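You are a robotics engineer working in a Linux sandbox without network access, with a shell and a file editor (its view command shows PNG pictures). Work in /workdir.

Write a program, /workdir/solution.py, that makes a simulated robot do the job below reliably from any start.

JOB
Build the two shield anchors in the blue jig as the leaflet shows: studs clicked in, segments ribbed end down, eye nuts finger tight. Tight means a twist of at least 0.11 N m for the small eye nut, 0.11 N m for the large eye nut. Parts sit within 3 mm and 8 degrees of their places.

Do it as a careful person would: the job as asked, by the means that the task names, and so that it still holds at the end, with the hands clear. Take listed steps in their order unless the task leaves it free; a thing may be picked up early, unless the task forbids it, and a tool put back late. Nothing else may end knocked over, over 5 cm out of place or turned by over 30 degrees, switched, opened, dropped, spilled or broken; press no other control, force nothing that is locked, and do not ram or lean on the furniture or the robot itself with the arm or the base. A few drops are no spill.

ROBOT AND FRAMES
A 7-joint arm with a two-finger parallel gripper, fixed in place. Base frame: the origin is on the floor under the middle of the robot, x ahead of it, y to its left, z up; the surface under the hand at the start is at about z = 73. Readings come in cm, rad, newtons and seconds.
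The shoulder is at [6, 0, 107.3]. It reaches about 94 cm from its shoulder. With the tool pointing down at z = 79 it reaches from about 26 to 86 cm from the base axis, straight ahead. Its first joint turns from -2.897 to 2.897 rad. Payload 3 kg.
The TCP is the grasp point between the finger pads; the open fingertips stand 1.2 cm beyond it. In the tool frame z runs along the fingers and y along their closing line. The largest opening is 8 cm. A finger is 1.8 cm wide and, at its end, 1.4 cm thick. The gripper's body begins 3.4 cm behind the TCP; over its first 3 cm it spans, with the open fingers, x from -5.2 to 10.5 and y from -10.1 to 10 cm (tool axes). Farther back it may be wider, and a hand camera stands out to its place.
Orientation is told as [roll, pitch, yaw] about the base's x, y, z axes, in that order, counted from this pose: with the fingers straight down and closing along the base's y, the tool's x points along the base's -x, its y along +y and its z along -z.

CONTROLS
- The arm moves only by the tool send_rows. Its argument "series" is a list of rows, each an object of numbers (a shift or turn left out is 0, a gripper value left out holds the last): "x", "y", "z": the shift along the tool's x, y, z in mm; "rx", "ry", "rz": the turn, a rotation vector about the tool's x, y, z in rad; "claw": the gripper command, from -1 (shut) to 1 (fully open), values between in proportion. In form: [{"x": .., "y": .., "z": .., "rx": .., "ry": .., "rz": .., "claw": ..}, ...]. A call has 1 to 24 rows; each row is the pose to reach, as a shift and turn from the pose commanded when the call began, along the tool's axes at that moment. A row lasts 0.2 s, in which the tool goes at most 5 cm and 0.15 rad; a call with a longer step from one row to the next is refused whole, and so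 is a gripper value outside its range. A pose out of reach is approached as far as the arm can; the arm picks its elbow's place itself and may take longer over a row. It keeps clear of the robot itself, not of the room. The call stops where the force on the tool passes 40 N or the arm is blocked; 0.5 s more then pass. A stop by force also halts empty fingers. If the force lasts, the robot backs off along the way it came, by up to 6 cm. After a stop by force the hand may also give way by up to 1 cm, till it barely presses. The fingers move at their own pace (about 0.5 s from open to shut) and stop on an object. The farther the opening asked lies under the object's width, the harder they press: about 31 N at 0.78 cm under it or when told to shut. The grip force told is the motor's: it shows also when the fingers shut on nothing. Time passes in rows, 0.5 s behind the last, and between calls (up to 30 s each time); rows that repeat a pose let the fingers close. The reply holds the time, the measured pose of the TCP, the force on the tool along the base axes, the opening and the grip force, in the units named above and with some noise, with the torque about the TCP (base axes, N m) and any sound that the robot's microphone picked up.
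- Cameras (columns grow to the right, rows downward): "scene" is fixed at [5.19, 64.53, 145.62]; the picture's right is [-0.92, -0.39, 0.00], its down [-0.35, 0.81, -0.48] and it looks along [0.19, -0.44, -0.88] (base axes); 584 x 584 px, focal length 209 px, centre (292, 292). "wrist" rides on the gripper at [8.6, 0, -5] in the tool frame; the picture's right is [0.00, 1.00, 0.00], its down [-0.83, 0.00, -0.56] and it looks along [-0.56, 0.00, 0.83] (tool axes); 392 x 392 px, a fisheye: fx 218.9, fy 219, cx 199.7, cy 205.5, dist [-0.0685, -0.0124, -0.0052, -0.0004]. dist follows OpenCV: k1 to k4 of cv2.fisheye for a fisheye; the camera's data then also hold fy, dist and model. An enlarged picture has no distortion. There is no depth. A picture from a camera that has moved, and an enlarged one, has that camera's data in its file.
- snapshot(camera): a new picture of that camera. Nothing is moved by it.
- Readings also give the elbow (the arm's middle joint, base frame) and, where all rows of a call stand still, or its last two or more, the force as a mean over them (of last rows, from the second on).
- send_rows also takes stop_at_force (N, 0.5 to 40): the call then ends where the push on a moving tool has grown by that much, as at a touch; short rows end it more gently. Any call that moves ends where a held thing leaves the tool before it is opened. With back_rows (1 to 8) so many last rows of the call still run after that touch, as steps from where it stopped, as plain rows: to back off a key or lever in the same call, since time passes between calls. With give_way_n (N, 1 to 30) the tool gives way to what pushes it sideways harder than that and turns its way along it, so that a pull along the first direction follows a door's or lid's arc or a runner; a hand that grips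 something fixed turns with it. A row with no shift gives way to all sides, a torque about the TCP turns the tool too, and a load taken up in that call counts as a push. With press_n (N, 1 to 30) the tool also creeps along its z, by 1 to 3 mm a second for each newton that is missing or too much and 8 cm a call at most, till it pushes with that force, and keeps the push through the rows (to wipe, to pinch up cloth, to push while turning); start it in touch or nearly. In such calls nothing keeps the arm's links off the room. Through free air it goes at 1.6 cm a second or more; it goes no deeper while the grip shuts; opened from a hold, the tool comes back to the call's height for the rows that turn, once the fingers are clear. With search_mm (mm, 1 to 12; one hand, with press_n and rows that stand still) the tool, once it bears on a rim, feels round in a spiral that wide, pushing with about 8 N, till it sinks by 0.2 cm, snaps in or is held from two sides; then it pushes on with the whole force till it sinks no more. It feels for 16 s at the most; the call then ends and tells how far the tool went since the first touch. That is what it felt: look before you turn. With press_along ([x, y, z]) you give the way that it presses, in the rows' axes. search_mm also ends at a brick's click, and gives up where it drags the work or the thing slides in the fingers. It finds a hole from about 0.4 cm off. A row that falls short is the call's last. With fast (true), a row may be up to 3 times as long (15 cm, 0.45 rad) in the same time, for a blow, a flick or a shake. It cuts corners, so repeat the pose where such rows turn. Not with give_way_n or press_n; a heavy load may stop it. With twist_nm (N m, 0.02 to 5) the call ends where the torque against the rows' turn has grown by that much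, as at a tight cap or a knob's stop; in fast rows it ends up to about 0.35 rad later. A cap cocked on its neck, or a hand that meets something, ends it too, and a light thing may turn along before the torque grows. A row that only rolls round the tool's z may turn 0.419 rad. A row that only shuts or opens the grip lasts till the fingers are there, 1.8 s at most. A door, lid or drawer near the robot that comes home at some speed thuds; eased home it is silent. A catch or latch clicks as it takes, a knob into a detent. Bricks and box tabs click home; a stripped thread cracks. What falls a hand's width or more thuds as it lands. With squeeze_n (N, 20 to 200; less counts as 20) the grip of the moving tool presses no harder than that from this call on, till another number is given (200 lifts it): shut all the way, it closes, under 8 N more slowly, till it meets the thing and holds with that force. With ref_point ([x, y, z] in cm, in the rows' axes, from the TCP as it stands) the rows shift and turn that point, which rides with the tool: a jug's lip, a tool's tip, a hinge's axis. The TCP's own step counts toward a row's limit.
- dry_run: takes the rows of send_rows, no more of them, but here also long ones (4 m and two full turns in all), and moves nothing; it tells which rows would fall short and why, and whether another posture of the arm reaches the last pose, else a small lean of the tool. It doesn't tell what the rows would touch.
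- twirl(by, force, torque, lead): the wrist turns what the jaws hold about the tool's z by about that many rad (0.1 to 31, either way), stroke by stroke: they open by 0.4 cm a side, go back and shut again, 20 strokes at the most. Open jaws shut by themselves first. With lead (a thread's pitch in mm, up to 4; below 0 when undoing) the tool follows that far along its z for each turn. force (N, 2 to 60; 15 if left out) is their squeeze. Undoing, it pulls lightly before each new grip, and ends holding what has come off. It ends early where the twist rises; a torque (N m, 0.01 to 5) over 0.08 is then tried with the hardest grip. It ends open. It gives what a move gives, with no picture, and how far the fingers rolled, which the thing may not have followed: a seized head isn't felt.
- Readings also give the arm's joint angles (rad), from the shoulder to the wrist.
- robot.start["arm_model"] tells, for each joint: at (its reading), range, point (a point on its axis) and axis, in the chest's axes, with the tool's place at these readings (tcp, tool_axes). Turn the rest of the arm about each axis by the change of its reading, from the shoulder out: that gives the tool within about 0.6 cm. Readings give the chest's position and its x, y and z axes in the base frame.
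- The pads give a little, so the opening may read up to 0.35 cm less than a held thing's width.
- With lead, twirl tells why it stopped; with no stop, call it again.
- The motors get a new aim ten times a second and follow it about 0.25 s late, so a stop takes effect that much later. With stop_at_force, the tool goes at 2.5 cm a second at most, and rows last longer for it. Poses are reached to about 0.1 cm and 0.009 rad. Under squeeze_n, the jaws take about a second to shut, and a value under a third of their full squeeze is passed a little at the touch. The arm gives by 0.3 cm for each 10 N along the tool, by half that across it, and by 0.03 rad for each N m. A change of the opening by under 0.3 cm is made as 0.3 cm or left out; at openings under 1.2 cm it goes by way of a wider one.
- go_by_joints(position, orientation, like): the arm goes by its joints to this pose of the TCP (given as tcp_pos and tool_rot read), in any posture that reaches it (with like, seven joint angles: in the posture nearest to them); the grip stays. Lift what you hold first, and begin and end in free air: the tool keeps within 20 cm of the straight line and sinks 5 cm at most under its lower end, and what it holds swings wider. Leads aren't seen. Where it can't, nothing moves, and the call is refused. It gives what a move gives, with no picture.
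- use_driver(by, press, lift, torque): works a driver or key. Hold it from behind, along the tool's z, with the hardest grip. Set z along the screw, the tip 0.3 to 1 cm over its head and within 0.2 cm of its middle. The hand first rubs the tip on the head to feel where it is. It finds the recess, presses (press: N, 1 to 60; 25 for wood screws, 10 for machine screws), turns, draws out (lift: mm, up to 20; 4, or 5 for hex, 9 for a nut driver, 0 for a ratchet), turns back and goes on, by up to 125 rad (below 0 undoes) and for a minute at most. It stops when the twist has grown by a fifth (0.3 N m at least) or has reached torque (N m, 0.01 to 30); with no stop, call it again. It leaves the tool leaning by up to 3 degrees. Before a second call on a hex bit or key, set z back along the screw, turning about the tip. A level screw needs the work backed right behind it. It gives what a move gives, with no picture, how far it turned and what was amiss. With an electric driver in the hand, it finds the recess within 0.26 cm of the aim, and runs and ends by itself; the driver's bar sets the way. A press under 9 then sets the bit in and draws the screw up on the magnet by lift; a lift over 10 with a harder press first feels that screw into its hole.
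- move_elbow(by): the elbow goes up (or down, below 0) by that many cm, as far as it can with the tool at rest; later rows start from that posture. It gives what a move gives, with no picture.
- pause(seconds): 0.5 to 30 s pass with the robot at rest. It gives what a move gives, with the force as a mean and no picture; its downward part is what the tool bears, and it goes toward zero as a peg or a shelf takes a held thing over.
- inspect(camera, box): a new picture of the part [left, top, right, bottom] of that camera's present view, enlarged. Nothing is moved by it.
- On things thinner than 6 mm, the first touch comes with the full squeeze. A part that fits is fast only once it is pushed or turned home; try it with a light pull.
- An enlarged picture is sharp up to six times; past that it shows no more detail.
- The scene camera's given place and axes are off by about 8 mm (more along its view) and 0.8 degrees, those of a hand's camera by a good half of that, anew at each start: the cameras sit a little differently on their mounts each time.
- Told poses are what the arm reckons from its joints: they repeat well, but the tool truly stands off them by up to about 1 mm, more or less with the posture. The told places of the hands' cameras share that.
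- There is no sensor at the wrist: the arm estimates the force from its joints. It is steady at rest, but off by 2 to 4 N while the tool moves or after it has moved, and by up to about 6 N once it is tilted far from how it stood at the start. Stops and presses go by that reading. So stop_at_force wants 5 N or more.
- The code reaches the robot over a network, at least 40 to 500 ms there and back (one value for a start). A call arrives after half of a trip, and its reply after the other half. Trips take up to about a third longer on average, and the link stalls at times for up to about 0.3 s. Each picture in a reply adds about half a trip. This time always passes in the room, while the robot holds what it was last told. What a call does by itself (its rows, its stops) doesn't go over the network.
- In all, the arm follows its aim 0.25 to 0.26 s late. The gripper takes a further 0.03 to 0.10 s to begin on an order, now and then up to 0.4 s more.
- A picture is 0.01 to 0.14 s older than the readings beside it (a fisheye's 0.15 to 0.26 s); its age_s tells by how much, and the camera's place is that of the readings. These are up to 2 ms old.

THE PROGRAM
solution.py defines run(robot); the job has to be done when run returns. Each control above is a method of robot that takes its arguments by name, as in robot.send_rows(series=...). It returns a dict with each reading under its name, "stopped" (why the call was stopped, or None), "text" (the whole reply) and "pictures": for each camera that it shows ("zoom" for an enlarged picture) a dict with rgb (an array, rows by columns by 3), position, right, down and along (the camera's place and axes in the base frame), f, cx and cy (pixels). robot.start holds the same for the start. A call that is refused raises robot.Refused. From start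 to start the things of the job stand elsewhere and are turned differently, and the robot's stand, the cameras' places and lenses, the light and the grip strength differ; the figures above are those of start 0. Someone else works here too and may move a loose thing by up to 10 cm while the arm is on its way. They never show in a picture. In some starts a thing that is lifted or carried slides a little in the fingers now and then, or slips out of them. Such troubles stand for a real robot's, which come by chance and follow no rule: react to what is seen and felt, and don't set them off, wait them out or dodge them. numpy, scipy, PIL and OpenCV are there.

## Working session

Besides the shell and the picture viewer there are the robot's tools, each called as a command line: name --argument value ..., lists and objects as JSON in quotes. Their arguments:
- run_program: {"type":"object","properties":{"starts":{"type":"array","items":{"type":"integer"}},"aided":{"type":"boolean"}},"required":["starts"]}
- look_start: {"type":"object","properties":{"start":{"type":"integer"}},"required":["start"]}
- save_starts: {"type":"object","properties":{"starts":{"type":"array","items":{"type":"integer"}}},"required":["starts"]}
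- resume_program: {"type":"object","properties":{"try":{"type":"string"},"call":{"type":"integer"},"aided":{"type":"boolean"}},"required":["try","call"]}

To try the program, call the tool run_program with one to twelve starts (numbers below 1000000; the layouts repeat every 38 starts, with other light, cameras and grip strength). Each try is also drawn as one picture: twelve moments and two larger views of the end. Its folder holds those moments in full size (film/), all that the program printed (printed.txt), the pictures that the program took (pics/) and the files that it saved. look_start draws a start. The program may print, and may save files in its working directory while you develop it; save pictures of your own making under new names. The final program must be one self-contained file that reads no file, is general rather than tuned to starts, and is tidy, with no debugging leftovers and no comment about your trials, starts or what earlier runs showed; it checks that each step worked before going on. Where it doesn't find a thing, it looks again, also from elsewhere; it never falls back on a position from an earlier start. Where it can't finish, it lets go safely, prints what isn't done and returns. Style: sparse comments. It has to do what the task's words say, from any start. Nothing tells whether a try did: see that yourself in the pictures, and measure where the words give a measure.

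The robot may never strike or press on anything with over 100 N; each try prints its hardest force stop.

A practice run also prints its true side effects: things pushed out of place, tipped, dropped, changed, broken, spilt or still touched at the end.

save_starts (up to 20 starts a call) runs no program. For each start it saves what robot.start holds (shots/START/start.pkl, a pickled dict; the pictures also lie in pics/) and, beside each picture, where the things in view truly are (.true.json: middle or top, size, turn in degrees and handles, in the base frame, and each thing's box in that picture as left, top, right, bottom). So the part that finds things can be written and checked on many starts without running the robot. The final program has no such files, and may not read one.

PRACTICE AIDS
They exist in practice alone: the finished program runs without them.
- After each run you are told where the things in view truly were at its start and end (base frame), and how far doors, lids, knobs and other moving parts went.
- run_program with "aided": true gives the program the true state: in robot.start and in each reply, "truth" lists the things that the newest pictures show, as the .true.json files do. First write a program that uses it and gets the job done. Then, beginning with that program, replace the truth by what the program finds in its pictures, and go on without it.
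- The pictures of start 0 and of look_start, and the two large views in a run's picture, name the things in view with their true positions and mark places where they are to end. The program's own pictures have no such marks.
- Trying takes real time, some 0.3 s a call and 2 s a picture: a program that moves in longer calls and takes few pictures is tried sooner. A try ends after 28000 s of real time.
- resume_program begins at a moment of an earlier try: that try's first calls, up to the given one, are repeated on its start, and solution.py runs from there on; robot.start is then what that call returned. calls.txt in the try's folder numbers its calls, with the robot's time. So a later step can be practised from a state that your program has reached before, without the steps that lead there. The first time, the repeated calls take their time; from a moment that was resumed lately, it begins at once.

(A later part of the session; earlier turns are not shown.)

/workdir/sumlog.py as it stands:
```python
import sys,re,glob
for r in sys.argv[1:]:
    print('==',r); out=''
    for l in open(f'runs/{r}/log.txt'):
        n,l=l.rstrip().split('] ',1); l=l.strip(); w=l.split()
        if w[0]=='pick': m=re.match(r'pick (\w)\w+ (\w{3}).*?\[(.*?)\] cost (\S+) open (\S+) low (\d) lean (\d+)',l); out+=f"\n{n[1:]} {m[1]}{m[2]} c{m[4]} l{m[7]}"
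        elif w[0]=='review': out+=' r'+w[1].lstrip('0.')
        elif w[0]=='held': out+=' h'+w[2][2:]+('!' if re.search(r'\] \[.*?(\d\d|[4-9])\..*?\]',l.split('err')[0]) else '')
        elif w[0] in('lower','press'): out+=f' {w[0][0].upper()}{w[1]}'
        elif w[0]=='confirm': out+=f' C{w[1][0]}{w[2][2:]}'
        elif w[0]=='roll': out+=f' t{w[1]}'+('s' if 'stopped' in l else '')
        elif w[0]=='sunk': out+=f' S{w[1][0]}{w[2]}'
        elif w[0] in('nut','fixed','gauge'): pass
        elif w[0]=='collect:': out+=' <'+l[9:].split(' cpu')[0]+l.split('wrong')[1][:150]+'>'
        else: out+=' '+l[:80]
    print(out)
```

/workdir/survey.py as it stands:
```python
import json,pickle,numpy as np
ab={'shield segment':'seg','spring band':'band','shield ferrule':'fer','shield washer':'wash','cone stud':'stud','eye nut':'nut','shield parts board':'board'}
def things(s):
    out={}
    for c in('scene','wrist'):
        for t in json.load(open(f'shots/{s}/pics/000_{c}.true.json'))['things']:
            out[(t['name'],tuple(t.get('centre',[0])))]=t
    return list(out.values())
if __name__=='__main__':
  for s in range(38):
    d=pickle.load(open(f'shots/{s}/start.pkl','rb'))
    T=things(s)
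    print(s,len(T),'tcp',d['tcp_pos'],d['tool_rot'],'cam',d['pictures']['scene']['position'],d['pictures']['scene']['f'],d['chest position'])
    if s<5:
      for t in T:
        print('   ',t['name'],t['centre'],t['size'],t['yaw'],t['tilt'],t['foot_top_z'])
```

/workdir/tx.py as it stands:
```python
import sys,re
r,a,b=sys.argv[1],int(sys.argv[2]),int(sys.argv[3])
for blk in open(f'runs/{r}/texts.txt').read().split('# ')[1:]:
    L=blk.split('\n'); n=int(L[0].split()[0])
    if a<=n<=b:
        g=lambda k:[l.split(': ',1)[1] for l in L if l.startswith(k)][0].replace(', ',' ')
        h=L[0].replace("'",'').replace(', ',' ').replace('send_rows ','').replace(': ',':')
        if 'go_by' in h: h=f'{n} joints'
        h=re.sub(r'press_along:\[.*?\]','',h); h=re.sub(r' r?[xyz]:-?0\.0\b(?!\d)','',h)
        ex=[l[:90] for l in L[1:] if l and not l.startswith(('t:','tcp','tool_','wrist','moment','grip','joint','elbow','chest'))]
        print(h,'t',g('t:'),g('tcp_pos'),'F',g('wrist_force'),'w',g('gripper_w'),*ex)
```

```bash
cd /workdir && grep -n "^\[\(2[89][0-9]\|3[0-9][0-9]\|4[0-7][0-9]\|5[3-6][0-9]\)\]" runs/035_start56/log.txt | cut -c1-220
```

```text
44:[281]   lower -0.04 from [ 0.   -0.02  2.24] to [-0.02  0.  ] [0. 0. 0.] stopped in row 13: the force on the tool changed b ['heard: snap']
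45:[282]   held w2.20 0.59 (wide 0.59) [ 0.03  0.02 -0.01] [-1.  0.  1.] err[0.07 0.06 0.01] tilt 1/0
46:[282]   sunk True -1.63 [-0.01  0.01 -0.  ]
47:[289]   confirm True 0.64 [-6.43  0.09  2.95] err[ 0.17  0.02 -0.01] tilt 1/1
48:[289] pick small segment [-37.1  14.9   4.5] cost 4.4 open 3.0 low 0 lean 45
49:[293]   review 0.50 0.67 [-0.1  -0.15 -0.04] err[-0.06  0.1  -0.03] tilt 0/0
50:[295]   review 0.47 0.64 [-0.02 -0.03  0.14] err[-0.09  0.07  0.12] tilt 0/0
51:[299]   review 0.58 0.64 [ 0.01  0.04 -0.04] err[-0.07  0.11  0.08] tilt 0/0
52:[303]   held w0.81 0.52 (wide 0.51) [-0.01  0.08  0.01] [-1. -0.  1.] err[-0.05  0.06  0.13] tilt 1/1
53:[303]   SETDOWN
54:[305]   held w0.79 0.57 (wide 0.57) [0.   0.   0.01] [0. 0. 0.] err[ 0.    0.05 -0.01] tilt 0/0
55:[307]   held w0.79 0.60 (wide 0.61) [-0.02  0.02  0.01] [-0. -0.  1.] err[-0.02  0.01 -0.03] tilt 1/1
56:[310]   lower -0.05 from [-0.08  0.06  0.78] to [-0.    0.04] [ 0.  2. -0.] stopped in row 6: the force on the tool changed by ['heard: snap']
57:[313] pick small segment [ -6.  -18.    3.7] cost 0.4 open 4.3 low 0 lean 0
58:[317]   review 0.50 0.65 [ 0.12 -0.01  0.02] err[0.11 0.06 0.06] tilt 0/0
59:[319]   review 0.50 0.68 [0.02 0.03 0.  ] err[0.12 0.09 0.06] tilt 0/0
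60:[323]   review 0.66 0.67 [-0.04 -0.02  0.  ] err[0.08 0.07 0.06] tilt 0/0
61:[327]   held w2.20 0.63 (wide 0.67) [0.01 0.   0.03] [-1. -0.  0.] err[0.08 0.   0.05] tilt 1/1
62:[329]   held w2.20 0.65 (wide 0.64) [-0.    0.    0.02] [-0.  0. -0.] err[-0.07  0.01  0.07] tilt 0/0
63:[331]   held w2.20 0.72 (wide 0.72) [-0.01  0.    0.01] [-0. -0.  0.] err[0.03 0.1  0.07] tilt 0/0
64:[335]   lower 1.18 from [0.02 0.02 2.31] to [0.01 0.06] [-1.  1.  0.] stopped in row 10: the force on the tool changed b ['heard: snap']
65:[336]   held w2.20 0.52 (wide 0.52) [-2.91 -0.02 -0.29] [ -0. -33.  -0.] err[2.08 2.08 0.33] tilt 33/1
66:[336]   sunk False -0.10 [ 0.01 -0.55  0.  ]
67:[336] RECOVER the small segment has turned in the fingers
68:[336]   SETDOWN
69:[339]   held w2.20 0.69 (wide 0.69) [2.82 0.01 0.29] [-0. 32.  1.] err[ 0.08  0.04 -0.02] tilt 32/33
70:[341]   held w2.20 0.65 (wide 0.64) [ 0.04 -0.    0.01] [ 0.  1. -0.] err[0.08 0.09 0.04] tilt 1/1
71:[343]   held w2.20 0.64 (wide 0.64) [0.02 0.   0.01] [-0.  0. -0.] err[ 0.08  0.11 -0.02] tilt 1/1
72:[346]   lower -0.06 from [0.07 0.01 0.77] to [-0.1   0.07] [-2. -0.  5.]  ['heard: snap']
73:[349] pick small segment [  0.  -18.    3.7] cost 0.6 open 4.3 low 0 lean 8
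74:[352]   review 0.47 0.66 [-0.02  0.04  0.02] err[0.11 0.06 0.06] tilt 0/0
75:[354]   review 0.54 0.65 [-0.01  0.02  0.  ] err[0.1  0.08 0.06] tilt 0/0
76:[358]   review 0.64 0.65 [-0.02 -0.02  0.  ] err[0.08 0.06 0.06] tilt 0/0
77:[362]   held w2.18 0.65 (wide 0.66) [ 0.02 -0.01  0.03] [-0. -0.  0.] err[ 0.08 -0.04  0.01] tilt 0/1
78:[364]   held w2.18 0.68 (wide 0.69) [-0.02  0.01  0.02] [-0.  0. -0.] err[-0.02  0.05  0.02] tilt 0/0
79:[366]   held w2.18 0.74 (wide 0.74) [-0.04  0.    0.  ] [-0. -0.  0.] err[0.02 0.12 0.07] tilt 1/0
80:[370]   lower 0.86 from [-0.07  0.05  2.39] to [-0.05  0.03] [0. 0. 1.] stopped in row 11: the force on the tool changed b ['heard: snap']
81:[371]   held w2.18 0.65 (wide 0.65) [-2.65 -0.05  0.05] [ -1. -23.  -0.] err[ 1.91  1.9  -0.38] tilt 23/1
82:[371]   sunk False -1.29 [ 0.02 -0.39  0.  ]
83:[374]   held w2.18 0.60 (wide 0.60) [2.63 0.03 0.06] [ 1. 24.  0.] err[-0.03 -0.05 -0.03] tilt 24/22
84:[376]   held w2.18 0.63 (wide 0.67) [-0.03  0.01  0.  ] [-0. -0.  0.] err[-0.03  0.08 -0.06] tilt 1/2
85:[378]   held w2.18 0.72 (wide 0.75) [-0.02 -0.   -0.01] [ 0. -1. -0.] err[ 0.08  0.1  -0.03] tilt 1/2
86:[382]   lower 0.77 from [0.02 0.   2.34] to [0.02 0.1 ] [-0.  1.  0.] stopped in row 12: the force on the tool changed b ['heard: snap']
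87:[383]   held w2.18 0.50 (wide 0.50) [-2.07 -0.02 -0.45] [ -1. -27.   1.] err[1.62 1.64 0.13] tilt 27/1
88:[383]   sunk False -0.74 [ 0.01 -0.44  0.  ]
89:[383] RECOVER the small segment has turned in the fingers
90:[383]   SETDOWN
91:[386]   held w2.18 0.63 (wide 0.63) [2.1  0.02 0.41] [ 0. 26. -1.] err[ 0.03  0.07 -0.08] tilt 26/26
92:[388]   held w2.18 0.68 (wide 0.69) [0.   0.   0.01] [ 0.  0. -0.] err[ 0.03  0.08 -0.05] tilt 0/0
93:[390]   held w2.18 0.66 (wide 0.65) [ 0. -0.  0.] [-0.  0. -0.] err[ 0.11  0.1  -0.11] tilt 0/0
94:[393]   lower -0.10 from [-0.03 -0.02  0.79] to [-0.04  0.03] [-3.  1.  3.]  ['heard: snap']
95:[396] pick small segment [ -6.  -18.    3.7] cost 0.6 open 4.3 low 0 lean 8
96:[399]   review 0.50 0.66 [ 0.01 -0.03  0.02] err[0.09 0.04 0.06] tilt 0/0
97:[401]   review 0.50 0.68 [ 0.01 -0.03  0.  ] err[0.1  0.   0.06] tilt 0/0
98:[405]   review 0.66 0.68 [-0.01  0.01  0.  ] err[0.09 0.02 0.06] tilt 0/0
99:[409]   held w2.20 0.61 (wide 0.63) [0.02 0.02 0.03] [-1. -0.  0.] err[0.04 0.05 0.06] tilt 1/1
100:[411]   held w2.20 0.65 (wide 0.66) [-0.01  0.01  0.02] [-0.  0. -0.] err[0.03 0.08 0.07] tilt 0/0
101:[413]   held w2.20 0.71 (wide 0.71) [-0.01  0.   -0.  ] [-0. -0.  0.] err[-0.04  0.11 -0.  ] tilt 0/0
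102:[417]   lower 1.13 from [-0.04  0.06  2.17] to [-0.04 -0.01] [-0. -1.  0.] stopped in row 10: the force on the tool changed b ['heard: snap']
103:[418]   held w2.20 0.00 (wide 0.39) [0. 0. 0.] [0. 0. 0.] err[-0.02  0.04  0.09] tilt 0/1
104:[418]   sunk True -0.47 [ 0.01  0.01 -0.  ]
105:[425]   confirm True 0.65 [-6.51  0.35  3.04] err[0.23 0.24 0.1 ] tilt 0/2
106:[425] pick large segment [  2.6 -10.2   1. ] cost 5.2 open 4.0 low 1 lean 28
107:[431]   review 0.46 0.66 [-0.   -0.06 -0.32] err[0.07 0.03 0.12] tilt 89/92
108:[433]   review 0.42 0.68 [-0.07  0.09 -0.01] err[0.01 0.12 0.11] tilt 89/92
109:[437]   review 0.65 0.68 [ 0.03 -0.07 -0.01] err[0.04 0.05 0.09] tilt 91/92
110:[440] RECOVER the large segment slipped out
111:[477] collect: missing [] cpu 76 settles 59 wrong [] [('large segment', 0.8, [84.8, 36.4, 77.4], 0), ('large segment', 0.75, [54.7, 29.6, 73.7], 90), ('large segment', 0.8, [48.5, 34.3, 73.7], 93)]
112:[477] pick large segment [27.8 16.6  4.3] cost 1.9 open 3.1 low 0 lean 30
131:[531]   confirm True 0.69 [6.52 0.31 3.02] err[0.16 0.15 0.09] tilt 0/2
132:[531] pick large segment [11.3 -9.5  0.6] cost 2.7 open 4.8 low 1 lean 0
133:[537]   review 0.46 0.66 [-0.09 -0.05 -0.  ] err[0.1  0.11 0.1 ] tilt 90/90
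134:[539]   review 0.44 0.66 [-0.04  0.08  0.  ] err[0.06 0.19 0.1 ] tilt 90/90
135:[543]   review 0.76 0.70 [-0.02 -0.03  0.  ] err[0.05 0.16 0.1 ] tilt 90/90
136:[547]   held w2.83 0.49 (wide 0.49) [ 0.86 -0.05 -0.81] [ 1. 32.  1.] err[ -4.92 -10.29  10.67] tilt 58/2
137:[547]   SETDOWN
138:[547] RECOVER the large segment has turned in the fingers
139:[547]   SETDOWN
140:[551]   held w2.83 0.00 (wide 0.24) [0. 0. 0.] [0. 0. 0.] err[-7.57 -2.64 20.3 ] tilt 0/92
141:[553]   held w2.83 0.00 (wide 0.32) [0. 0. 0.] [0. 0. 0.] err[-7.53 -2.6   5.96] tilt 0/92
142:[556]   lower -0.32 from [ 0.   -0.01  0.9 ] to [0.05 0.01] [ 0. -0.  0.]  ['heard: snap']
143:[559] pick large segment [  0.  -18.    4.3] cost 0.0 open 4.8 low 0 lean 0
144:[562]   review LOST 0.09 err[-7.57 -2.57  3.74] tilt 0/92
145:[562] RECOVER the large segment has moved
```

```bash
cd /workdir && python tx.py 035_start56 538 548 | cut -c1-300; python tx.py 035_start56 433 441 | cut -c1-300; python sumlog.py 035_start10 035_start5 035_start63 | cut -c1-330 | grep -v "^[0-9]* [sl]... c[0-9.]* l[0-9]* r[0-9]* r[0-9]* r[0-9]* h[0-9]* h[0-9]* h[0-9]* [-LPhST0-9. ]*CT[0-9]*$"
```

```text
538 {rows:7 last:{x:0.015 y:-1.004 z:124.059}}  t 598.7 [54.33 29.99 78.28] F [1.2 0.5 0.2] w 7.97
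540 {rows:1 last:{x:0.0 claw:0.196}}  t 600.5 [54.32 29.99 78.32] F [1.1 0.5 0.4] w 4.75 mean force: [1.18, 0.55, 0.23]
541 {stop_at_force:10 rows:1 last:{x:0.901 y:0.082 z:20.0}}  t 601.9 [54.27 29.99 76.38] F [0.7 0.4 1.3] w 4.75
542 {stop_at_force:7 rows:12 last:{x:0.05 y:0.484 z:22.729 rx:-0.002 ry:-0.002 rz:-0.003}}  t 604.8 [54.32 30.04 74.29] F [-0.4 0.8 3.7] w 4.77
544 {squeeze_n:200 rows:1 last:{x:0.0 claw:-1.0}}  t 605.9 [54.31 30.03 74.29] F [0.9 0.7 0.4] w 2.72 mean force: [-1.24, 0.24, 6.07] stops so far: 1, the hardest at 40 N stopped in row 1: the force on the tool passed its limit at 40 N (the readings are from af
545 {rows:4 last:{x:0.0 y:0.03 z:-30.0}}  t 607.3 [54.35 30.03 77.29] F [0.1 0.0 -0.7] w 2.83 stops so far: 1, the hardest at 40 N
546 {rows:5 last:{x:0.0 y:0.135 z:-135.008}}  t 608.9 [54.28 30.03 90.73] F [1.0 -0.6 0.1] w 2.83 stops so far: 1, the hardest at 40 N
548 {rows:1 last:{x:0.0 y:0.013 z:-12.771}}  t 610.2 [54.3 30.0 92.08] F [0.9 0.5 -1.6] w 2.83 stops so far: 1, the hardest at 40 N
434 {rows:1 last:{x:0.0 claw:-0.004}}  t 478.0 [49.13 32.51 79.28] F [1.4 1.0 0.1] w 4.0 mean force: [1.46, 1.03, 0.17]
435 {stop_at_force:10 rows:1 last:{x:-9.326 y:0.357 z:17.732 rx:-0.005 ry:-0.01 rz:-0.002}}  t 479.4 [49.06 32.59 77.34] F [-0.3 2.8 -1.1] w 4.0
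436 {stop_at_force:7 rows:12 last:{x:-11.117 y:0.606 z:19.585 rx:-0.001 ry:-0.001 rz:-0.001}}  t 482.4 [49.05 32.66 75.05] F [1.7 1.3 -1.1] w 4.0
438 {squeeze_n:200 rows:1 last:{x:0.0 claw:-1.0}}  t 483.6 [49.06 32.67 75.06] F [2.0 1.5 -1.0] w 2.74 mean force: [1.96, 1.4, -1.03]
439 {rows:4 last:{x:15.248 y:-0.926 z:-25.819}}  t 485.0 [49.02 32.63 78.05] F [0.4 0.8 -1.3] w 0.0 stopped in row 4: the held thing left the tool; the commanded pose is now the measured one
440 {rows:5 last:{x:68.643 y:-4.304 z:-116.274}}  t 486.6 [48.97 32.59 91.57] F [0.3 0.2 -2.0] w 0.0
441 {rows:1 last:{x:0.0 claw:1.0}}  t 487.8 [48.97 32.6 91.54] F [0.4 0.1 -2.1] w 7.99 mean force: [0.38, 0.15, -2.12]
== 035_start10
 <missing [] []>
292 sseg c1.2 l8 r53 r49 r64 h67 SETDOWN h64 h67 L0.01
466 lban c0.0 l0 r65 r66 r66 h63 h66 h66 L1.98 L1.67 P-0.98 h68! ST-2.34 L-0.57 h68 ST-1.18 CT72
609 seye c1.6 l31 r64 r68 r72 h66 h67 h68 L0.09 h70 ST-0.30 CT67 t2.18 t3.01 t2.94 t2.94 t2.93 t2.94 t2.92 t0.96s t0.02s
688 leye c3.8 l44 r63 r61 r65 h00 SETDOWN h41 h00 L0.04
715 leye c0.5 l31 r30 r44 REPLAN
720 leye c1.8 l17 r43 r44 r41 h00 h00 h00 L1.13 h00 SF0.73 h00 h00 L1.13 h00 SF0.73 h00 h00 L1.13 h00 SF0.73 h00 h00 L1.11 h00 SF0.71 h00 h00 L1.16 h00 SF0.76 h00 h00 L1.11 h00 SF0.71 RECOVER the large eye nut didn't go on SETDOWN h00 h00 L0.19
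802 leye c0.8 l31 r42 r47 r44 h40 h43 h42 L1.10 h43 SF0.71 h43 h44 L1.12 h44 SF0.73 h43 h42 L1.10 h45 SF0.71 h44 h42 L1.11 h44 SF0.72 h42 h42 L1.11 h44 SF0.73 h42 h42 L1.11 h44 SF0.73 RECOVER the large eye nut didn't go on SETDOWN h43 h41 L0.02
883 leye c0.8 l16 r46 r45 r41 h00 h00 h00 L1.13 h00 SF0.73 h00 h00 L1.19 h00 SF0.79 h00 h00 L1.12 h00 SF0.72 h00 h00 L1.13 h00 SF0.73 h00 h00 L1.18 h00 SF0.78 h00 h00 L1.11 h00 SF0.71 RECOVER the large eye nut didn't go on SETDOWN h00 h00 L0.01
964 leye c0.9 l46 r44 r47 r46 h42 h00 h00 L1.07 h41 SF0.64 h00 h40 L1.04 h41 SF0.64 h00 h43 L1.08 h41 SF0.68 h00 h43 L1.08 h42 SF0.68 h00 h43 L1.13 h43 SF0.73 h00 h42 L1.10 h43 SF0.71 RECOVER the large eye nut didn't go on SETDOWN h41 h43 L0.04
1045 leye c1.2 l46 r34 r47 r45 h42 h00 h00 L1.07 h00 SF0.67 h00 h00 L1.07 h00 SF0.67 h00 h00 L1.06 h00 SF0.66 h00 h00 L1.04 h00 SF0.64 h00 h00 L1.06 h00 SF0.66 h00 h00 L1.04 h00 SF0.64 RECOVER the large eye nut didn't go on SETDOWN h44 h43 L0.04
1126 leye c1.7 l31 r44 r45 r43 h41 h41 h41 L1.01 h43 SF0.62 h43 h44 L0.95 h45 SF0.56 h46 h48 L0.87 h46 SF0.47 h53! h73 L-0.01 h75 ST-0.42 CT71 t1.41 t3.01 t2.96 t2.95 t2.96 t2.95 t2.97 t1.82s t0.01s
== 035_start5
 <missing ['large segment'] []> <missing [] [('large segment', 0.64), ('small band', 0.68)]>
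338 sseg c0.9 l0 r54 r54 r72 h62 h51 h62 L-0.02 h54! ST-1.72 CT61
458 lseg c0.1 l0 r48 r51 r65 h64 h70 h73 L1.18 h60 ST-0.42 CT67 RECOVER the large segment can't be gripped where it lies <missing ['large segment'] [] []> lodged large segment 0.45 [-0.05  0.01  0.2 ] err[-1.62  1.75  0.2 ] tilt 3/3 <missing ['large segment'] []> <missing [] []>
709 lseg c0.1 l0 rLOST RECOVER the large segment has moved <missing ['large segment'] [] []> lodged large segment 0.48 [ 0.58 -0.44  0.17] err[-0.98  1.3   0.16] tilt 4/3 <missing ['large segment'] []> <missing ['large segment'] []> <missing [] []>
1103 lban c0.0 l0 r67 r70 r64 h68 h68 h67 L1.93 L1.65 P-0.98 h64! SF-2.29 h65 SF-1.59 h64 h64 L1.86 L-0.01 h65 ST-1.31 L-0.61 h62 ST-1.22 CT73
1145 sfer c0.0 l0 r44 r48 r36 RECOVER the small ferrule wasn't gripped <missing [] [] [('small ferrule', 0.75, [44.0, 51.8, 73.6], 0)]>
1295 seye c1.2 l17 r66 r66 r67 h67 h67 h65 L0.09 h65 ST-0.33 CT68 t2.14 t3.07 t2.99 t3.01 t3.00 t3.00 t3.00 t1.10s t0.02s
1375 leye c1.5 l16 r72 r68 r64 h60 h61 h62 L0.06 h68 ST-0.36 CT75 t1.47 t3.07 t3.06 t3.02 t3.05 t3.03 t3.02 t2.20s t0.03s
== 035_start63
 <missing [] [('small band', 0.79), ('small ferrule', 0.72)]>
152 sfer c6.3 l19 r41 REPLAN
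293 sseg c1.6 l0 r52 r54 r70 h60 h65 h70 L1.11 h51! SF-0.58 RECOVER the small segment has turned in the fingers SETDOWN h71! h56 h62 L-0.10
328 sseg c0.6 l8 r50 r49 r65 h58 h68 h70 L0.90 h58! SF-1.61 h58! h67 h72 L0.83 h61! SF-1.05 RECOVER the small segment has turned in the fingers SETDOWN h63! h57 h61 L-0.16
375 sseg c0.6 l8 r51 r52 r61 RECOVER the small segment slipped out <missing [] [] [('small segment', 0.78, [59.0, 12.6, 76.7], 0)]>
528 sban c1.5 l45 r43 REPLAN
561 lban c0.0 l0 r69 r69 r62 h66 h67 h68 L1.92 L-0.09 h66 ST-1.37 L-0.60 h67 ST-1.22 CT65 RECOVER the small ferrule can't be gripped where it lies <missing ['small ferrule'] [] []> lodged small ferrule 0.26 [-0.48 -0.3  -0.21] err[30.4  -1.84  9.22] tilt 9/0 <missing [] []>
724 sfer c0.1 l0 r42 r47 r73 RECOVER the small ferrule slipped out <missing [] [] [('small ferrule', 0.74, [28.7, 39.8, 73.6], 0)]>
875 seye c1.8 l14 r56 r56 r63 h53 SETDOWN h56 h50 L-0.04
900 seye c0.7 l16 r69 r64 r57 h61 h51 h55 L0.19 h64 ST-0.22 CT67 t1.81 t2.97 t2.92 t2.89 t2.90 t2.90 t2.17s t0.05s
976 leye c0.6 l31 r66 r68 r72 h63 h60 h60 L-0.04 h59 ST-0.45 CT76 t1.22 t3.01 t2.91 t2.92 t2.92 t2.91 t2.91 t2.03s t0.01s
```

```bash
cd /workdir && cat src/d_vision.py
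```

```text
# ---------------------------------------------------------------- pictures and model fitting

class Picture:
    BINS = 8
    OUTSIDE = 255

    def __init__(self, data, mount=Pose(), fingers=None):
        axes = np.array([data["right"], data["down"], data["along"]]).T
        self.told = Pose(data["position"], rot(rotvec(axes)))
        self.pose = self.told @ mount
        self.f, self.centre = data["f"], np.array([data["cx"], data["cy"]]) - 0.5
        self.fisheye = data["dist"] if data.get("model") == "fisheye" else None
        self.rgb = np.asarray(data["rgb"])
        self.size = np.array(self.rgb.shape[1::-1])
        self.fingers = fingers

    def pixels(self, points, pose=None):
        v = (pose or self.pose).local(points)
        if self.fisheye is None:
            return v[..., :2] / np.maximum(v[..., 2:], 0.1) * self.f + self.centre
        off = np.minimum(np.arctan2(norm(v[..., :2]), v[..., 2]), 1.4)
        off = off * np.polyval([*self.fisheye[::-1], 1], off * off)
        return unit(v[..., :2]) * off[..., None] * self.f + self.centre

    def shows(self, points, border=4):
        pixels = self.pixels(points)
        return np.all((pixels > border) & (pixels < self.size - 1 - border), -1)

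    def scale(self, point):
        return self.f / max(self.pose.local(point)[2], 1)

    @property
    @functools.lru_cache(24)
    def tones(self):
        """Log brightness and two log colour ratios."""
        smooth = cv2.GaussianBlur(self.rgb.astype('f4'), (0, 0), 0.8)
        tones = np.log(smooth + 25) @ np.float32([[0.3, 0.5, 0.2], [2, -2, 0], [0, 1.5, -1.5]]).T
        tones[..., 1:] = cv2.GaussianBlur(tones[..., 1:], (0, 0), 0.9)
        return tones

    @property
    @functools.lru_cache(1)
    def gradient(self):
        gx, gy = (cv2.Sobel(self.tones, -1, *order, scale=1 / 8) for order in ((1, 0), (0, 1)))
        a, b = np.sum(gx * gx - gy * gy, -1), 2 * np.sum(gx * gy, -1)
        return np.sqrt(np.hypot(a, b)), np.arctan2(b, a) / 2

    def grain(self):
        return max(float(np.percentile(self.gradient[0], 35)), 0.0025)

    def gaps(self):
        """For each edge direction, the distance to the nearest such edge in quarter pixels."""
        strength, angle = self.gradient
        strength = np.maximum(strength - 0.5 * cv2.GaussianBlur(strength, (0, 0), 3), 0) / self.grain
        dx, dy = (np.int16(30 * strength * f(angle)) for f in (np.cos, np.sin))
        edge = cv2.Canny(dx, dy, 45, 110, L2gradient=True) > 0
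        gaps = np.full((self.BINS, *edge.shape), self.OUTSIDE, np.uint8)
        for k in range(self.BINS):
            alike = edge & (np.cos(2 * (angle - k * np.pi / self.BINS)) > np.cos(42 * DEG))
            gap = cv2.distanceTransform(np.uint8(~alike), cv2.DIST_L2, 3)
            gaps[k, 2:-2, 2:-2] = 4 * np.minimum(gap, 63)[2:-2, 2:-2]
        return gaps

    def blank(self, bodies):
        """Keeps the edges of these bodies out of the votes. Base plates count as ground."""
        mask = np.zeros(self.rgb.shape[:2], np.uint8)
        for body in bodies:
            for solid in body.shape.solids[body.shape.kind in ("board", "jig"):]:
                points = body.pose(solid.surface(max(0.5, body.shape.reach / 10)))
                points = points[self.pose.local(points)[:, 2] > 2]
                if len(points):
                    cv2.fillConvexPoly(mask, cv2.convexHull(np.int32(self.pixels(points))), 1)
        self.gaps[:, cv2.dilate(mask, np.ones((5, 5))) > 0] = self.OUTSIDE

    def clutter(self, points):
        """How strongly edges of differing directions meet at each point; masked where it isn't seen."""
        pixels, shown = self.pixels(points), self.shows(points, 6)
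        scale = self.scale(points[shown].mean(0)) if shown.any() else 1
        strength, angle = self.gradient
        weight = np.clip(strength / self.grain / 3 - 1, 0, 2) * (self.gaps[0] != self.OUTSIDE)
        total, cos, sin = (cv2.GaussianBlur(weight * x, (0, 0), scale) for x in (1, np.cos(2 * angle), np.sin(2 * angle)))
        return np.ma.array(self.sample(total - np.hypot(cos, sin), pixels) * scale / 2,
                           mask=~shown | (self.sample(self.gaps[0], pixels) == self.OUTSIDE))

    def colour(self, body, others=()):
        """The body's brightness against the whole picture, and its warmth."""
        points = body.points[::len(body.shape.points) // 150 + 1]
        points = points[self.shows(points) & self.clear(points, [body, *others])]
        if not len(points):
            return None
        tones = np.median(self.sample(self.tones, self.pixels(points)[None])[0], axis=0)
        return tones[0] - np.median(self.tones[::8, ::8, 0]), tones[1] + tones[2]

    def sample(self, image, pixels):
        return cv2.remap(image, np.float32(pixels), None, cv2.INTER_LINEAR, borderMode=cv2.BORDER_REPLICATE)

    def normals(self, points, tangents):
        along = unit(self.pixels(points + 0.01 * tangents) - self.pixels(points))
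        return along[:, ::-1] * (1, -1)

    def clear(self, points, others):
        seen = np.ones(len(points), bool)
        for other in others:
            seen &= ~other.hides(points, self.pose.p, -0.06)
        if self.fingers:
            seen &= ~self.fingers.hides(points, self.pose.p, 0.04)
        return seen

    def outline(self, body, others=()):
        points, tangents = body.shape.edges(body.pose.local(self.pose.p))
        points, tangents = body.pose(points), tangents @ body.pose.R.T
        seen = self.clear(points, others)
        return points[seen], tangents[seen]

    def match(self, points, tangents, reach):
        """Pixels to the nearest good edge across each tangent, its quality, and pixels per cm of shift."""
        pixels, normals = self.pixels(points), self.normals(points, tangents)
        reach = max(2.0, reach * self.scale(points.mean(0)))
        steps = np.arange(-np.ceil(2 * reach) - 2, np.ceil(2 * reach) + 2.1, 0.5)
        line = pixels[:, None] + normals[:, None] * steps[:, None]
        along = normals[:, None, ::-1] * (1, -1)
        profile = sum(self.sample(self.tones, line + k * along) for k in (-3, -1.5, 0, 1.5, 3)) / 5
        slope = norm(profile[:, 2:] - profile[:, :-2])
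        left, mid, right, steps = slope[:, :-2], slope[:, 1:-1], slope[:, 2:], steps[2:-2]
        quality = ((mid > left) & (mid >= right)) * mid ** 2 / (mid ** 2 + (2.5 * self.grain) ** 2)
        best = np.argmax(quality * mid ** 0.3 * np.exp(-0.5 * (steps / reach) ** 2), 1)
        at = np.arange(len(best)), best
        offsets = steps[best] + np.clip(0.25 * (right - left)[at] / ((2 * mid - left - right)[at] + 1e-9), -1, 1)
        gain = np.stack([np.sum((self.pixels(points + 0.01 * e) - pixels) * normals, 1) for e in np.eye(3)], 1)
        return offsets, quality[at], gain * 100

    def votes(self, points, tangents, shifts, blur):
        """Edge support for the points at each shift, and how many of them lie in the picture."""
        normals = self.normals(points, tangents)
        bins = np.round(np.arctan2(normals[:, 1], normals[:, 0]) * self.BINS / np.pi).astype('i4') % self.BINS
        x, y, z = np.float32(self.pose.local(points)).T[:, None] + np.float32(shifts @ self.pose.R).T[..., None]
        zoom = np.float32(self.f) / np.maximum(z, 1)
        width, height = map(int, self.size)
        cols = np.clip(x * zoom + np.float32(self.centre[0] + 0.5), 0, width - 1).astype('i4')
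        rows = np.clip(y * zoom + np.float32(self.centre[1] + 0.5), 0, height - 1).astype('i4')
        gaps = self.gaps.take((bins * height + rows) * width + cols)
        sigma = 4 * max(1.0, blur * self.scale(points.mean(0)))
        worth = np.exp(-0.5 * (np.arange(256, dtype='f4') / np.float32(sigma)) ** 2)
        worth[self.OUTSIDE] = 0
        return worth.take(gaps).sum(1), np.sum(gaps != self.OUTSIDE, 1)


def grid(reach, step):
    axes = [np.arange(-round(r / step), round(r / step) + 1) * step for r in reach]
    return np.stack(np.meshgrid(*axes, indexing='ij'), -1).reshape(-1, len(reach))


def thin(points, tangents, count):
    keep = np.linspace(0, len(points) - 1, min(count, len(points))).astype(int)
    return points[keep], tangents[keep]


def slide(body, pictures, shifts, blur, others=(), count=90):
    """The body at the shift that the pictures' edges support best."""
    votes, seen = np.zeros(len(shifts)), np.full(len(shifts), 0.15 * count)
    for picture in pictures:
        points, tangents = picture.outline(body, others)
        near = picture.shows(points, -norm(shifts).max() * picture.scale(body.middle))
        if near.sum() > 8:
            more = picture.votes(*thin(points[near], tangents[near], count), shifts, blur)
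            votes, seen = votes + more[0], seen + more[1]
    best = np.argmax(votes / seen)
    return Body(body.shape, body.pose.shifted(shifts[best]), (votes / seen)[best])


def edge_rows(picture, points, tangents, reach):
    """Robustly weighted least-squares terms of the edges in one picture, and their agreement."""
    offsets, quality, gain = picture.match(points, tangents, reach)
    scale = picture.scale(points.mean(0))
    sigma = max(0.7, 0.5 * reach * scale)
    weight = np.sqrt(quality / (1 + (offsets / sigma) ** 2) * min(1, 50 / len(points))) / sigma
    agreement = quality * np.exp(-0.5 * (offsets / max(0.9, 0.02 * scale)) ** 2)
    return gain * weight[:, None], offsets * weight, agreement


def fit(body, pictures, spread, others=(), reach=0.25, axes=np.eye(3)):
    """Fits the pose to the edges. Spread is its prior error: shifts and turns along the given axes."""
    prior, pose = body.pose, body.pose
    frame = np.kron(np.eye(2), axes.T) / np.array(spread)[:, None]
    slack = np.zeros((len(pictures), 3))
    stiffness = np.repeat([25.0] * (len(pictures) - 1) + [100.0], 3)
    for k, part in enumerate((1, 1, 0.6, 0.6, 0.35, 0.2, 0.1, 0.1)):
        if k % 3 == 0:
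            outlines = [picture.outline(Body(body.shape, pose), others) for picture in pictures]
            outlines = [(pose.local(points), tangents @ pose.R) for points, tangents in outlines]
        middle = pose(body.shape.middle)
        rows = [np.c_[frame, np.zeros((6, slack.size))], np.c_[np.zeros((slack.size, 6)), np.diag(stiffness)]]
        goals = [frame @ np.r_[body.middle - middle, rotvec(prior.R @ pose.R.T)], -stiffness * slack.ravel()]
        agreement = [np.zeros(10)]
        for n, (picture, (points, tangents)) in enumerate(zip(pictures, outlines)):
            points, tangents = pose(points) + slack[n], tangents @ pose.R.T
            inside = picture.shows(points)
            if inside.sum() > 8:
                gain, offsets, agree = edge_rows(picture, points[inside], tangents[inside], max(reach * part, 0.03))
                rows.append(np.c_[gain, np.cross(points[inside] - middle, gain), np.kron(np.eye(len(slack))[n], gain)])
                goals.append(offsets)
                agreement.append(agree)
        A, b = np.concatenate(rows), np.concatenate(goals)
        step = np.linalg.solve(A.T @ A, A.T @ b)
        pose = pose.turned(rot(step[3:6]), middle).shifted(step[:3])
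        slack += step[6:].reshape(-1, 3)
    if body.shape.kind in ROUND:
        pose.R = turn_onto(prior.z, pose.z) @ prior.R
    return Body(body.shape, pose, np.concatenate(agreement).mean())


def best_of(bodies):
    return max(bodies, key=lambda body: body.score)


def calibrate(jig, jig_pictures, finger_pictures):
    """The wrist camera's true pose on its told one, and the jig, from views of the jig and the fingers."""
    targets = [(p, jig, 1.6) for p in jig_pictures]
    targets += [(p, Body(finger_edges(opening), p.fingers.pose), 1.2) for p, opening in finger_pictures]
    mount, pose, slack = Pose(), jig.pose, np.zeros((len(targets), 3))
    for picture, _ in finger_pictures:
        picture.fingers = None

    def placed(body):
        return Body(JIG, pose) if body is jig else body

    def adjust(terms):
        nonlocal mount, pose, slack
        spread = np.array([1.0] * 3 + [0.015] * 3 + [5, 5, 0.3, 0.002, 0.002, 0.1])
        stiffness = np.repeat([16.0 if body is jig else 60.0 for _, body, _ in targets], 3)
        rows = [np.diag(np.r_[1 / spread, stiffness])]
        error = np.r_[mount.p, rotvec(mount.R), pose.p - jig.pose.p, rotvec(pose.R @ jig.pose.R.T)]
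        trust = 1 / np.sqrt(1 + np.repeat(norm(slack), 3) ** 2 * (stiffness / 3) ** 2)
        rows[0][12:] *= trust[:, None]
        goals = [-np.r_[error / spread, stiffness * trust * slack.ravel()]]
        for n, ((picture, body, _), (points, gain, offsets)) in enumerate(zip(targets, terms)):
            turned = gain @ picture.pose.R
            of_jig = np.c_[gain, np.cross(points - pose.p, gain)] * (body is jig)
            rows.append(np.c_[-turned, -np.cross(picture.pose.local(points), turned), of_jig,
                              np.kron(np.eye(len(slack))[n], gain)])
            goals.append(offsets)
        A, b = np.concatenate(rows), np.concatenate(goals)
        step = np.linalg.solve(A.T @ A, A.T @ b)
        mount = mount @ Pose(step[:3], rot(step[3:6]))
        pose = pose.turned(rot(step[9:12])).shifted(step[6:9])
        slack = slack + step[12:].reshape(-1, 3)
        for picture, _, _ in targets:
            picture.pose = picture.told @ mount

    for wide in (1, 0.5, 0.2):
        for n, (picture, body, far) in enumerate(targets):
            step = wide * far / 12
            shifts = grid((wide * far, wide * far, wide * far / 3), step) * (1, 1, 4)
            shifts = shifts @ turn_onto(EZ, body.pose.p - picture.pose.p).T
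            slack[n] = slide(placed(body), [picture], shifts, step).pose.p - placed(body).pose.p
        for reach in (0.2, 0.15, 0.1, 0.06, 0.04, 0.03):
            terms, scores = [], []
            for n, (picture, body, _) in enumerate(targets):
                points, tangents = body.shape.edges(placed(body).pose.local(picture.pose.p))
                points, tangents = placed(body).pose(points) + slack[n], tangents @ placed(body).pose.R.T
                inside = picture.shows(points)
                gain, offsets, agreement = edge_rows(picture, points[inside], tangents[inside], reach)
                terms.append((points[inside], gain, offsets))
                scores.append(agreement.mean())
            adjust(terms)
    return mount, Body(JIG, pose, np.median(scores) * (np.median(norm(slack)) < 0.15))


def search(guesses, pictures, shifts, spread, others=(), axes=np.eye(3), keep=3):
    """Slides each guess over the shifts, and fits the most promising ones."""
    step = np.sort(norm(shifts - shifts[0]))[1]
    found = sorted((slide(guess, pictures, shifts, 0.6 * step, others) for guess in guesses), key=lambda b: -b.score)
    return best_of(fit(body, pictures, spread, others, 1.2 * step, axes) for body in found[:keep])
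```

```bash
cd /workdir && cat mont.py off.py t9.py t11.py t6.py; grep -n "^\[\(68[0-9]\|69[0-9]\|7[0-3][0-9]\)\]" runs/035_start10/log.txt | cut -c1-200; ls runs/035_start10/d | awk -F_ '$1>=688 && $1<=736' | tr '\n' ' '
```

```text
import sys,cv2,numpy as np
def mont(ims,cols,size=None):
    ims=[cv2.imread(i) if isinstance(i,str) else i for i in ims]
    if size: ims=[cv2.resize(i,(size,int(size*i.shape[0]/i.shape[1])),interpolation=cv2.INTER_AREA if size<i.shape[1] else cv2.INTER_CUBIC) for i in ims]
    h=max(i.shape[0] for i in ims);w=max(i.shape[1] for i in ims)
    rows=(len(ims)+cols-1)//cols
    o=np.zeros((rows*h,cols*w,3),np.uint8)
    for k,i in enumerate(ims): o[k//cols*h:k//cols*h+i.shape[0],k%cols*w:k%cols*w+i.shape[1]]=i
    return o
if __name__=='__main__':
    cv2.imwrite(sys.argv[1],mont(sys.argv[4:],int(sys.argv[2]),int(sys.argv[3])))
from lib import *
import json,glob
from mont import mont
def pic(run,n,mount):
    f=glob.glob(f'runs/{run}/pics/{n:03d}_zoom.json')[0]; d=json.load(open(f)); d['rgb']=cv2.imread(f[:-4]+'png')[...,::-1].copy(); return Picture(d,mount)
def show(ims,cols=4,size=None): cv2.imwrite('tmp/a.png',mont(ims,cols,size))
from ds import load
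def old(s):
    d=load(s); m,J,M=[Pose(*x) for x in pickle.load(open('tmp/cal2.pkl','rb'))[s]]; P={}
    for v in d['views']:
        p=Picture(v,m); p.fingers=Body(Hand(v['w']),p.told@M.inv()); P.setdefault(v['tag'],[]).append(p)
    return P,J,truth_bodies(d['truth'])
def plane(p,F,xr,yr,ppc,tick=5):
    X,Y=np.meshgrid(np.arange(xr[0],xr[1],1/ppc),np.arange(yr[1],yr[0],-1/ppc)); im=p.sample(p.rgb[...,::-1].copy(),p.pixels(F(np.dstack([X,Y,0*X]))))
    for x in np.arange(np.ceil(xr[0]/tick)*tick,xr[1],tick): c=int((x-xr[0])*ppc); im[::6,c]=(0,255,0); cv2.putText(im,'%g'%x,(c,10),0,.35,(0,255,255))
    for y in np.arange(np.floor(yr[1]/tick)*tick,yr[0],-tick): c=int((yr[1]-y)*ppc); im[c,::6]=(0,255,0); cv2.putText(im,'%g'%y,(0,c),0,.35,(0,255,255))
    return im
def unpack(L):
    S=lambda k,z:{'jig':JIG,'leaflet':LEAFLET,'chest':CHEST}.get(k) or (BOARDS[z] if k=='board' else PARTS[z][k])
    return [Body(S(k,z),Pose(p,R),s) for k,z,p,R,s in L]
class Run:
    def __init__(s,name,k=0):
        s.name=name; d=s.d=pickle.load(open(sorted(glob.glob(f'runs/{name}/survey*.pkl'))[k],'rb'))
        s.fixed=unpack(d['fixed']); s.loose=unpack(d['loose']); s.built=unpack(d.get('built',[])); s.J=s.fixed[0].pose; s.T=truth_bodies(d['truth'] or []); s.mount=Pose(*d['mount']); s.tm=Pose(*d['tm']); s.looks={l['n']:l for l in d['looks']}
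        s.start=pickle.load(open(f"shots/{int(name.split('start')[1])%38}/start.pkl",'rb')); s.kin=Kinematics(s.start)
    def pic(s,n):
        p=pic(s.name,sorted(int(os.path.basename(f).split('_')[0]) for f in glob.glob(f'runs/{s.name}/pics/*zoom.json'))[list(s.looks).index(n)],s.mount); p.fingers=Body(Hand(s.looks[n]['w'] if n in s.looks else 8),p.told@s.tm.inv()); p.n=n; return p
    def tiles(s):
        ns=[n for n,l in s.looks.items() if l['r']==15]; return [s.pic(n) for n in ns if n<ns[0]+40]
from t6 import *
def why(b,part,fit=False):
    P=b.planner; C=collections.Counter()
    for g in grasps(part.shape):
        for turn in spins(24 if part.shape.kind in ROUND else 1):
            pose=part.pose@turn@g.pose
            if not(pose.z[2]<.1 and abs(pose.R[2,1])<.6): continue
            d=min(P.relief.depths(pose(Hand(g.width+gap).points))[0].max()+.1 for gap in(2,1.2,.8))
            if d>g.slack: C['finger']+=1; continue
            pose=pose.shifted(max(d,0)*EZ)
            if not np.isfinite(P.palm_costs([pose])[0]): C['palm']+=1; continue
            q,s=b.kin.postures([pose])
            if not np.isfinite(s[0]): C['reach']+=1; continue
            if not P.links_clear(q)[0]: C['links']+=1; continue
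            C['ok' if P.station([pose],Hand(8).points) else 'hover']+=1
    return dict(C)
def top(b,part,s):
    R=b.planner.relief; H=R.heights[0].reshape(R.size); c=np.int32(R.frame.local(part.middle)[:2]/R.CELL); H=np.pad(H,130)[c[0]:c[0]+260,c[1]:c[1]+260].T[::-1]
    im=cv2.applyColorMap(np.uint8(np.clip(np.sqrt(H/22),0,1)*255),cv2.COLORMAP_JET); d=unit(b.frame.R.T@(b.kin.shoulder-part.middle)*[1,1,0])
    cv2.line(im,tuple(np.int32(130+d[:2]*[60,-60]).tolist()),tuple(np.int32(130+d[:2]*[120,-120]).tolist()),(255,255,255)); cv2.putText(im,str(s),(3,14),0,.5,(255,255,255)); return im
if __name__=='__main__':
  ims=[]
  for s in map(int,sys.argv[1:]):
    J,T,kin,fixed=world(s); a=A(); a.kin=kin; b=Bench(a); b.frame=J; b.fixed=fixed; b.loose=T; B=Dry(b); B.out=[]
    B.scout.find_jig=B.scout.complete=lambda:0; m=[x.name for x in b.missing()]
    for S in b.missing().elements(): b.loose.append(Body(S,lay_downs(S)[0][0].shifted(next(b.planner.free_spots(1)))))
    try: B.build()
    except Stuck as e:
        p=[x for x in b.loose if x.shape.name in str(e)][0]; print(s,m,p.shape.name,round(angle_between(p.pose.z,EZ)/DEG),why(b,p),flush=True); ims.append(top(b,p,s))
  show(ims,5)
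def bench(name,k=-1):
    R=Run(name,k); a=A(); a.kin=R.kin; b=Bench(a); b.frame=R.J; b.fixed=R.fixed; b.loose=R.loose; b.built=R.built; return R,b
# replay the first collect of a run offline
from t9 import *
def replay(name):
    R,b=bench(name,0); b.loose=[]; sc=Scout(b); sc.boards=b.fixed[1:3]; tiles=R.tiles(); sc.warmth=np.median([np.median(t.tones[...,1:].sum(-1)) for t in tiles])
    def tour(eyes,sights):
        out=[]
        for c,r in sights:
            L=[l for l in R.looks.values() if l['r'] in(7,8)]; c0=min([l['c'] for l in L],key=lambda x:norm(x-c)); out.append([R.pic(l['n']) for l in L if norm(l['c']-c0)<.01])
        return out
    sc.tour=tour; t=time.time(); sc.collect(tiles,None,floor_grid(b.frame,BENCH_X,BENCH_Y,.5),.7)
    E=[(x,min(norm(t.middle-x.middle) for t in R.T if t.shape is x.shape)) for x in b.loose if any(t.shape is x.shape for t in R.T)]
    print(name,round(time.time()-t),[s.name for s in b.missing()],[(x.shape.name,round(float(x.score),2),round(float(e),2)) for x,e in E if e>.25 or x.score<.62],flush=True); return R,b
if __name__=='__main__':
  for n in sys.argv[1:]:
    R,b=replay(n); B=Dry(b); B.out=[]; B.scout.find_jig=B.scout.complete=lambda:0; B.recover=lambda e:B.out.append('!!'+e.args[0])
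    try: B.build()
    except Stuck as e: B.out.append(str(e))
    print('   ',*B.out)
from off import *
from survey import things
JJ=pickle.load(open('tmp/JJ.pkl','rb'))
def world(s):
    J=Pose(*JJ[s]); T=truth_bodies(things(s)); kin=Kinematics(pickle.load(open(f'shots/{s}/start.pkl','rb')))
    fixed=[Body(JIG,J),Body(LEAFLET,J@Pose((0,20,.7),rot(60*DEG*EX))),Body(CHEST,J@Pose((-46.6,1,21.9)))]
    for z in (0,1):
        g={k:[t for t in T if t.shape is PARTS[z][k]] for k in('stud','washer')}
        if g['stud'] and g['washer']:
            a,b=g['stud'][0].pose.p,g['washer'][0].pose.p; yaw=np.arctan2(*(a-b)[1::-1])-np.arctan2(8,.5); R=rot(yaw*EZ)
            fixed.append(Body(BOARDS[z],Pose([*(b-R@[7,0,0])[:2],73],R)))
    return J,T,kin,fixed
class A: pass
class Dry(Builder):
    out=[]
    def pick(s,plan):
        b=s.bench; s.plan=plan; s.failed.append(plan.grasp); b.loose.remove(plan.part); b.held=centred(Body(plan.part.shape,plan.station.pose.inv()@plan.part.pose),plan.grasp.pose.p); return True
    seize=pick
    def drag(s,by):
        s.out.append('DRAG:'+s.tag()+str(by.round())); s.t=s.plan.part.pose.shifted(by); s.bench.loose.append(s.let_go())
    def carry(s,targets):
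        st=s.bench.planner.put(s.bench.held,targets)
        if not st: raise Stuck('noput')
        s.t=targets[st.index]; return s.t
    def tag(s):
        p=s.plan.part; return f"{'sL'[p.shape.size]}{p.shape.kind[:3]}{s.plan.cost:.1f}"
    def set_down(s,targets):
        s.carry(targets); s.out.append('RE:'+s.tag()); s.bench.loose.append(s.let_go())
    def insert(s,*a):
        if s.plan.cost>3.5: s.out.append(s.tag())
    def let_go(s): p=Body(s.bench.held.shape,s.t); s.bench.held=None; return p
    def confirm(s,p): s.bench.built.append(Body(p.shape,min(s.free_seats(p.shape),key=lambda x:norm(rotvec(x.R@p.pose.R.T))))); return True
    def tighten(s,n): pass
    def inspect(s,*a): pass
if __name__=='__main__':
  for s in map(int,sys.argv[1:]):
    J,T,kin,fixed=world(s); t=time.time(); a=A(); a.kin=kin; b=Bench(a); b.frame=J; b.fixed=fixed; b.loose=T; B=Dry(b); B.out=[]
    B.scout.find_jig=B.scout.complete=lambda:0
    for S in b.missing().elements(): b.loose.append(Body(S,lay_downs(S)[0][0].shifted(next(b.planner.free_spots(1)))))
    try: B.build()
    except Stuck as e: B.out.append(f"!!{e} {[(J.local(x.middle).round()[:2].tolist(),round(kin.radius(x.middle))) for x in b.loose if x.shape.name in str(e)]} sh{J.local(kin.shoulder).round()[:2]}")
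    print(s,round(time.time()-t),' '.join(B.out),flush=True)
208:[680]   roll 0.96 of 3.14 w 1.27 M -0.19 [-0.  2. -2.] stopped in row 4: the torque grew by the amount as
209:[682]   nut 0.65 [-6.48 -0.02 10.88] err[-0.05 -0.01 -0.17] tilt 0/0
210:[685]   roll 0.02 of 0.70 w 1.25 M 0.01 [-0.  0. -1.] stopped in row 2: the torque grew by the amount as
211:[687]   nut 0.70 [-6.5  -0.02 10.86] err[-0.06 -0.   -0.2 ] tilt 0/0
212:[688] pick large eye nut [29.8 16.1  1.6] cost 3.8 open 9.3 low 0 lean 44
213:[692]   review 0.63 0.63 [-0.    0.05 -0.02] err[-0.06  0.14 -0.03] tilt 106/106
214:[694]   review 0.61 0.63 [-0.    0.03  0.  ] err[-0.06  0.16 -0.03] tilt 106/106
215:[698]   review 0.65 0.62 [0.03 0.   0.  ] err[-0.03  0.17 -0.03] tilt 106/106
216:[702]   held w7.28 0.00 (wide 0.30) [0. 0. 0.] [0. 0. 0.] err[ 0.02  0.09 -0.13] tilt 105/106
217:[702]   SETDOWN
218:[707]   held w7.28 0.41 (wide 0.37) [-0.01 -0.08  0.  ] [1. 0. 1.] err[ 0.01 -0.06 -0.1 ] tilt 106/104
219:[709]   held w7.28 0.00 (wide 0.41) [0. 0. 0.] [0. 0. 0.] err[-0.02 -0.06 -0.01] tilt 106/104
220:[712]   lower 0.04 from [-0.03 -0.02  0.82] to [0.03 0.01] [ 0.  0. -4.] stopped in row 6: the force on the tool changed by ['heard: snap']
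221:[715] pick large eye nut [-12.  -16.    1.5] cost 0.5 open 9.3 low 0 lean 31
222:[718]   review 0.30 0.43 [-0.24 -0.13  0.04] err[-0.09  0.05  0.03] tilt 105/106
223:[720]   review 0.44 0.46 [ 0.05 -0.04  0.01] err[-0.05  0.01  0.03] tilt 104/106
224:[720]   REPLAN
225:[720] pick large eye nut [-12.  -16.3   1.6] cost 1.8 open 9.3 low 0 lean 17
226:[724]   review 0.43 0.44 [-0.04  0.02  0.03] err[-0.08  0.03  0.06] tilt 104/106
227:[726]   review 0.44 0.43 [ 0.06 -0.12  0.06] err[-0.03 -0.09  0.12] tilt 102/106
228:[730]   review 0.41 0.40 [0.01 0.03 0.01] err[-0.01 -0.06  0.13] tilt 102/106
229:[734]   held w7.31 0.00 (wide 0.32) [0. 0. 0.] [0. 0. 0.] err[ 0.04 -0.03  0.12] tilt 102/106
230:[738]   held w7.31 0.00 (wide 0.34) [0. 0. 0.] [0. 0. 0.] err[ 0.09  0.   -0.18] tilt 0/17
0692_137_rev.png 0694_138_rev.png 0698_139_rev.png 0702_140_held.png 0707_141_held.png 0709_142_held.png 0718_143_rev.png 0720_144_rev.png 0724_145_rev.png 0726_146_rev.png 0730_147_rev.png 0734_148_held.png 
```

```bash
cd /workdir && python mont.py tmp/a.png 4 330 runs/035_start10/d/{0692,0694,0698,0702,0707,0709,0718,0724,0730,0734,0738,0740}_*.png
```

```text
(no output)
```

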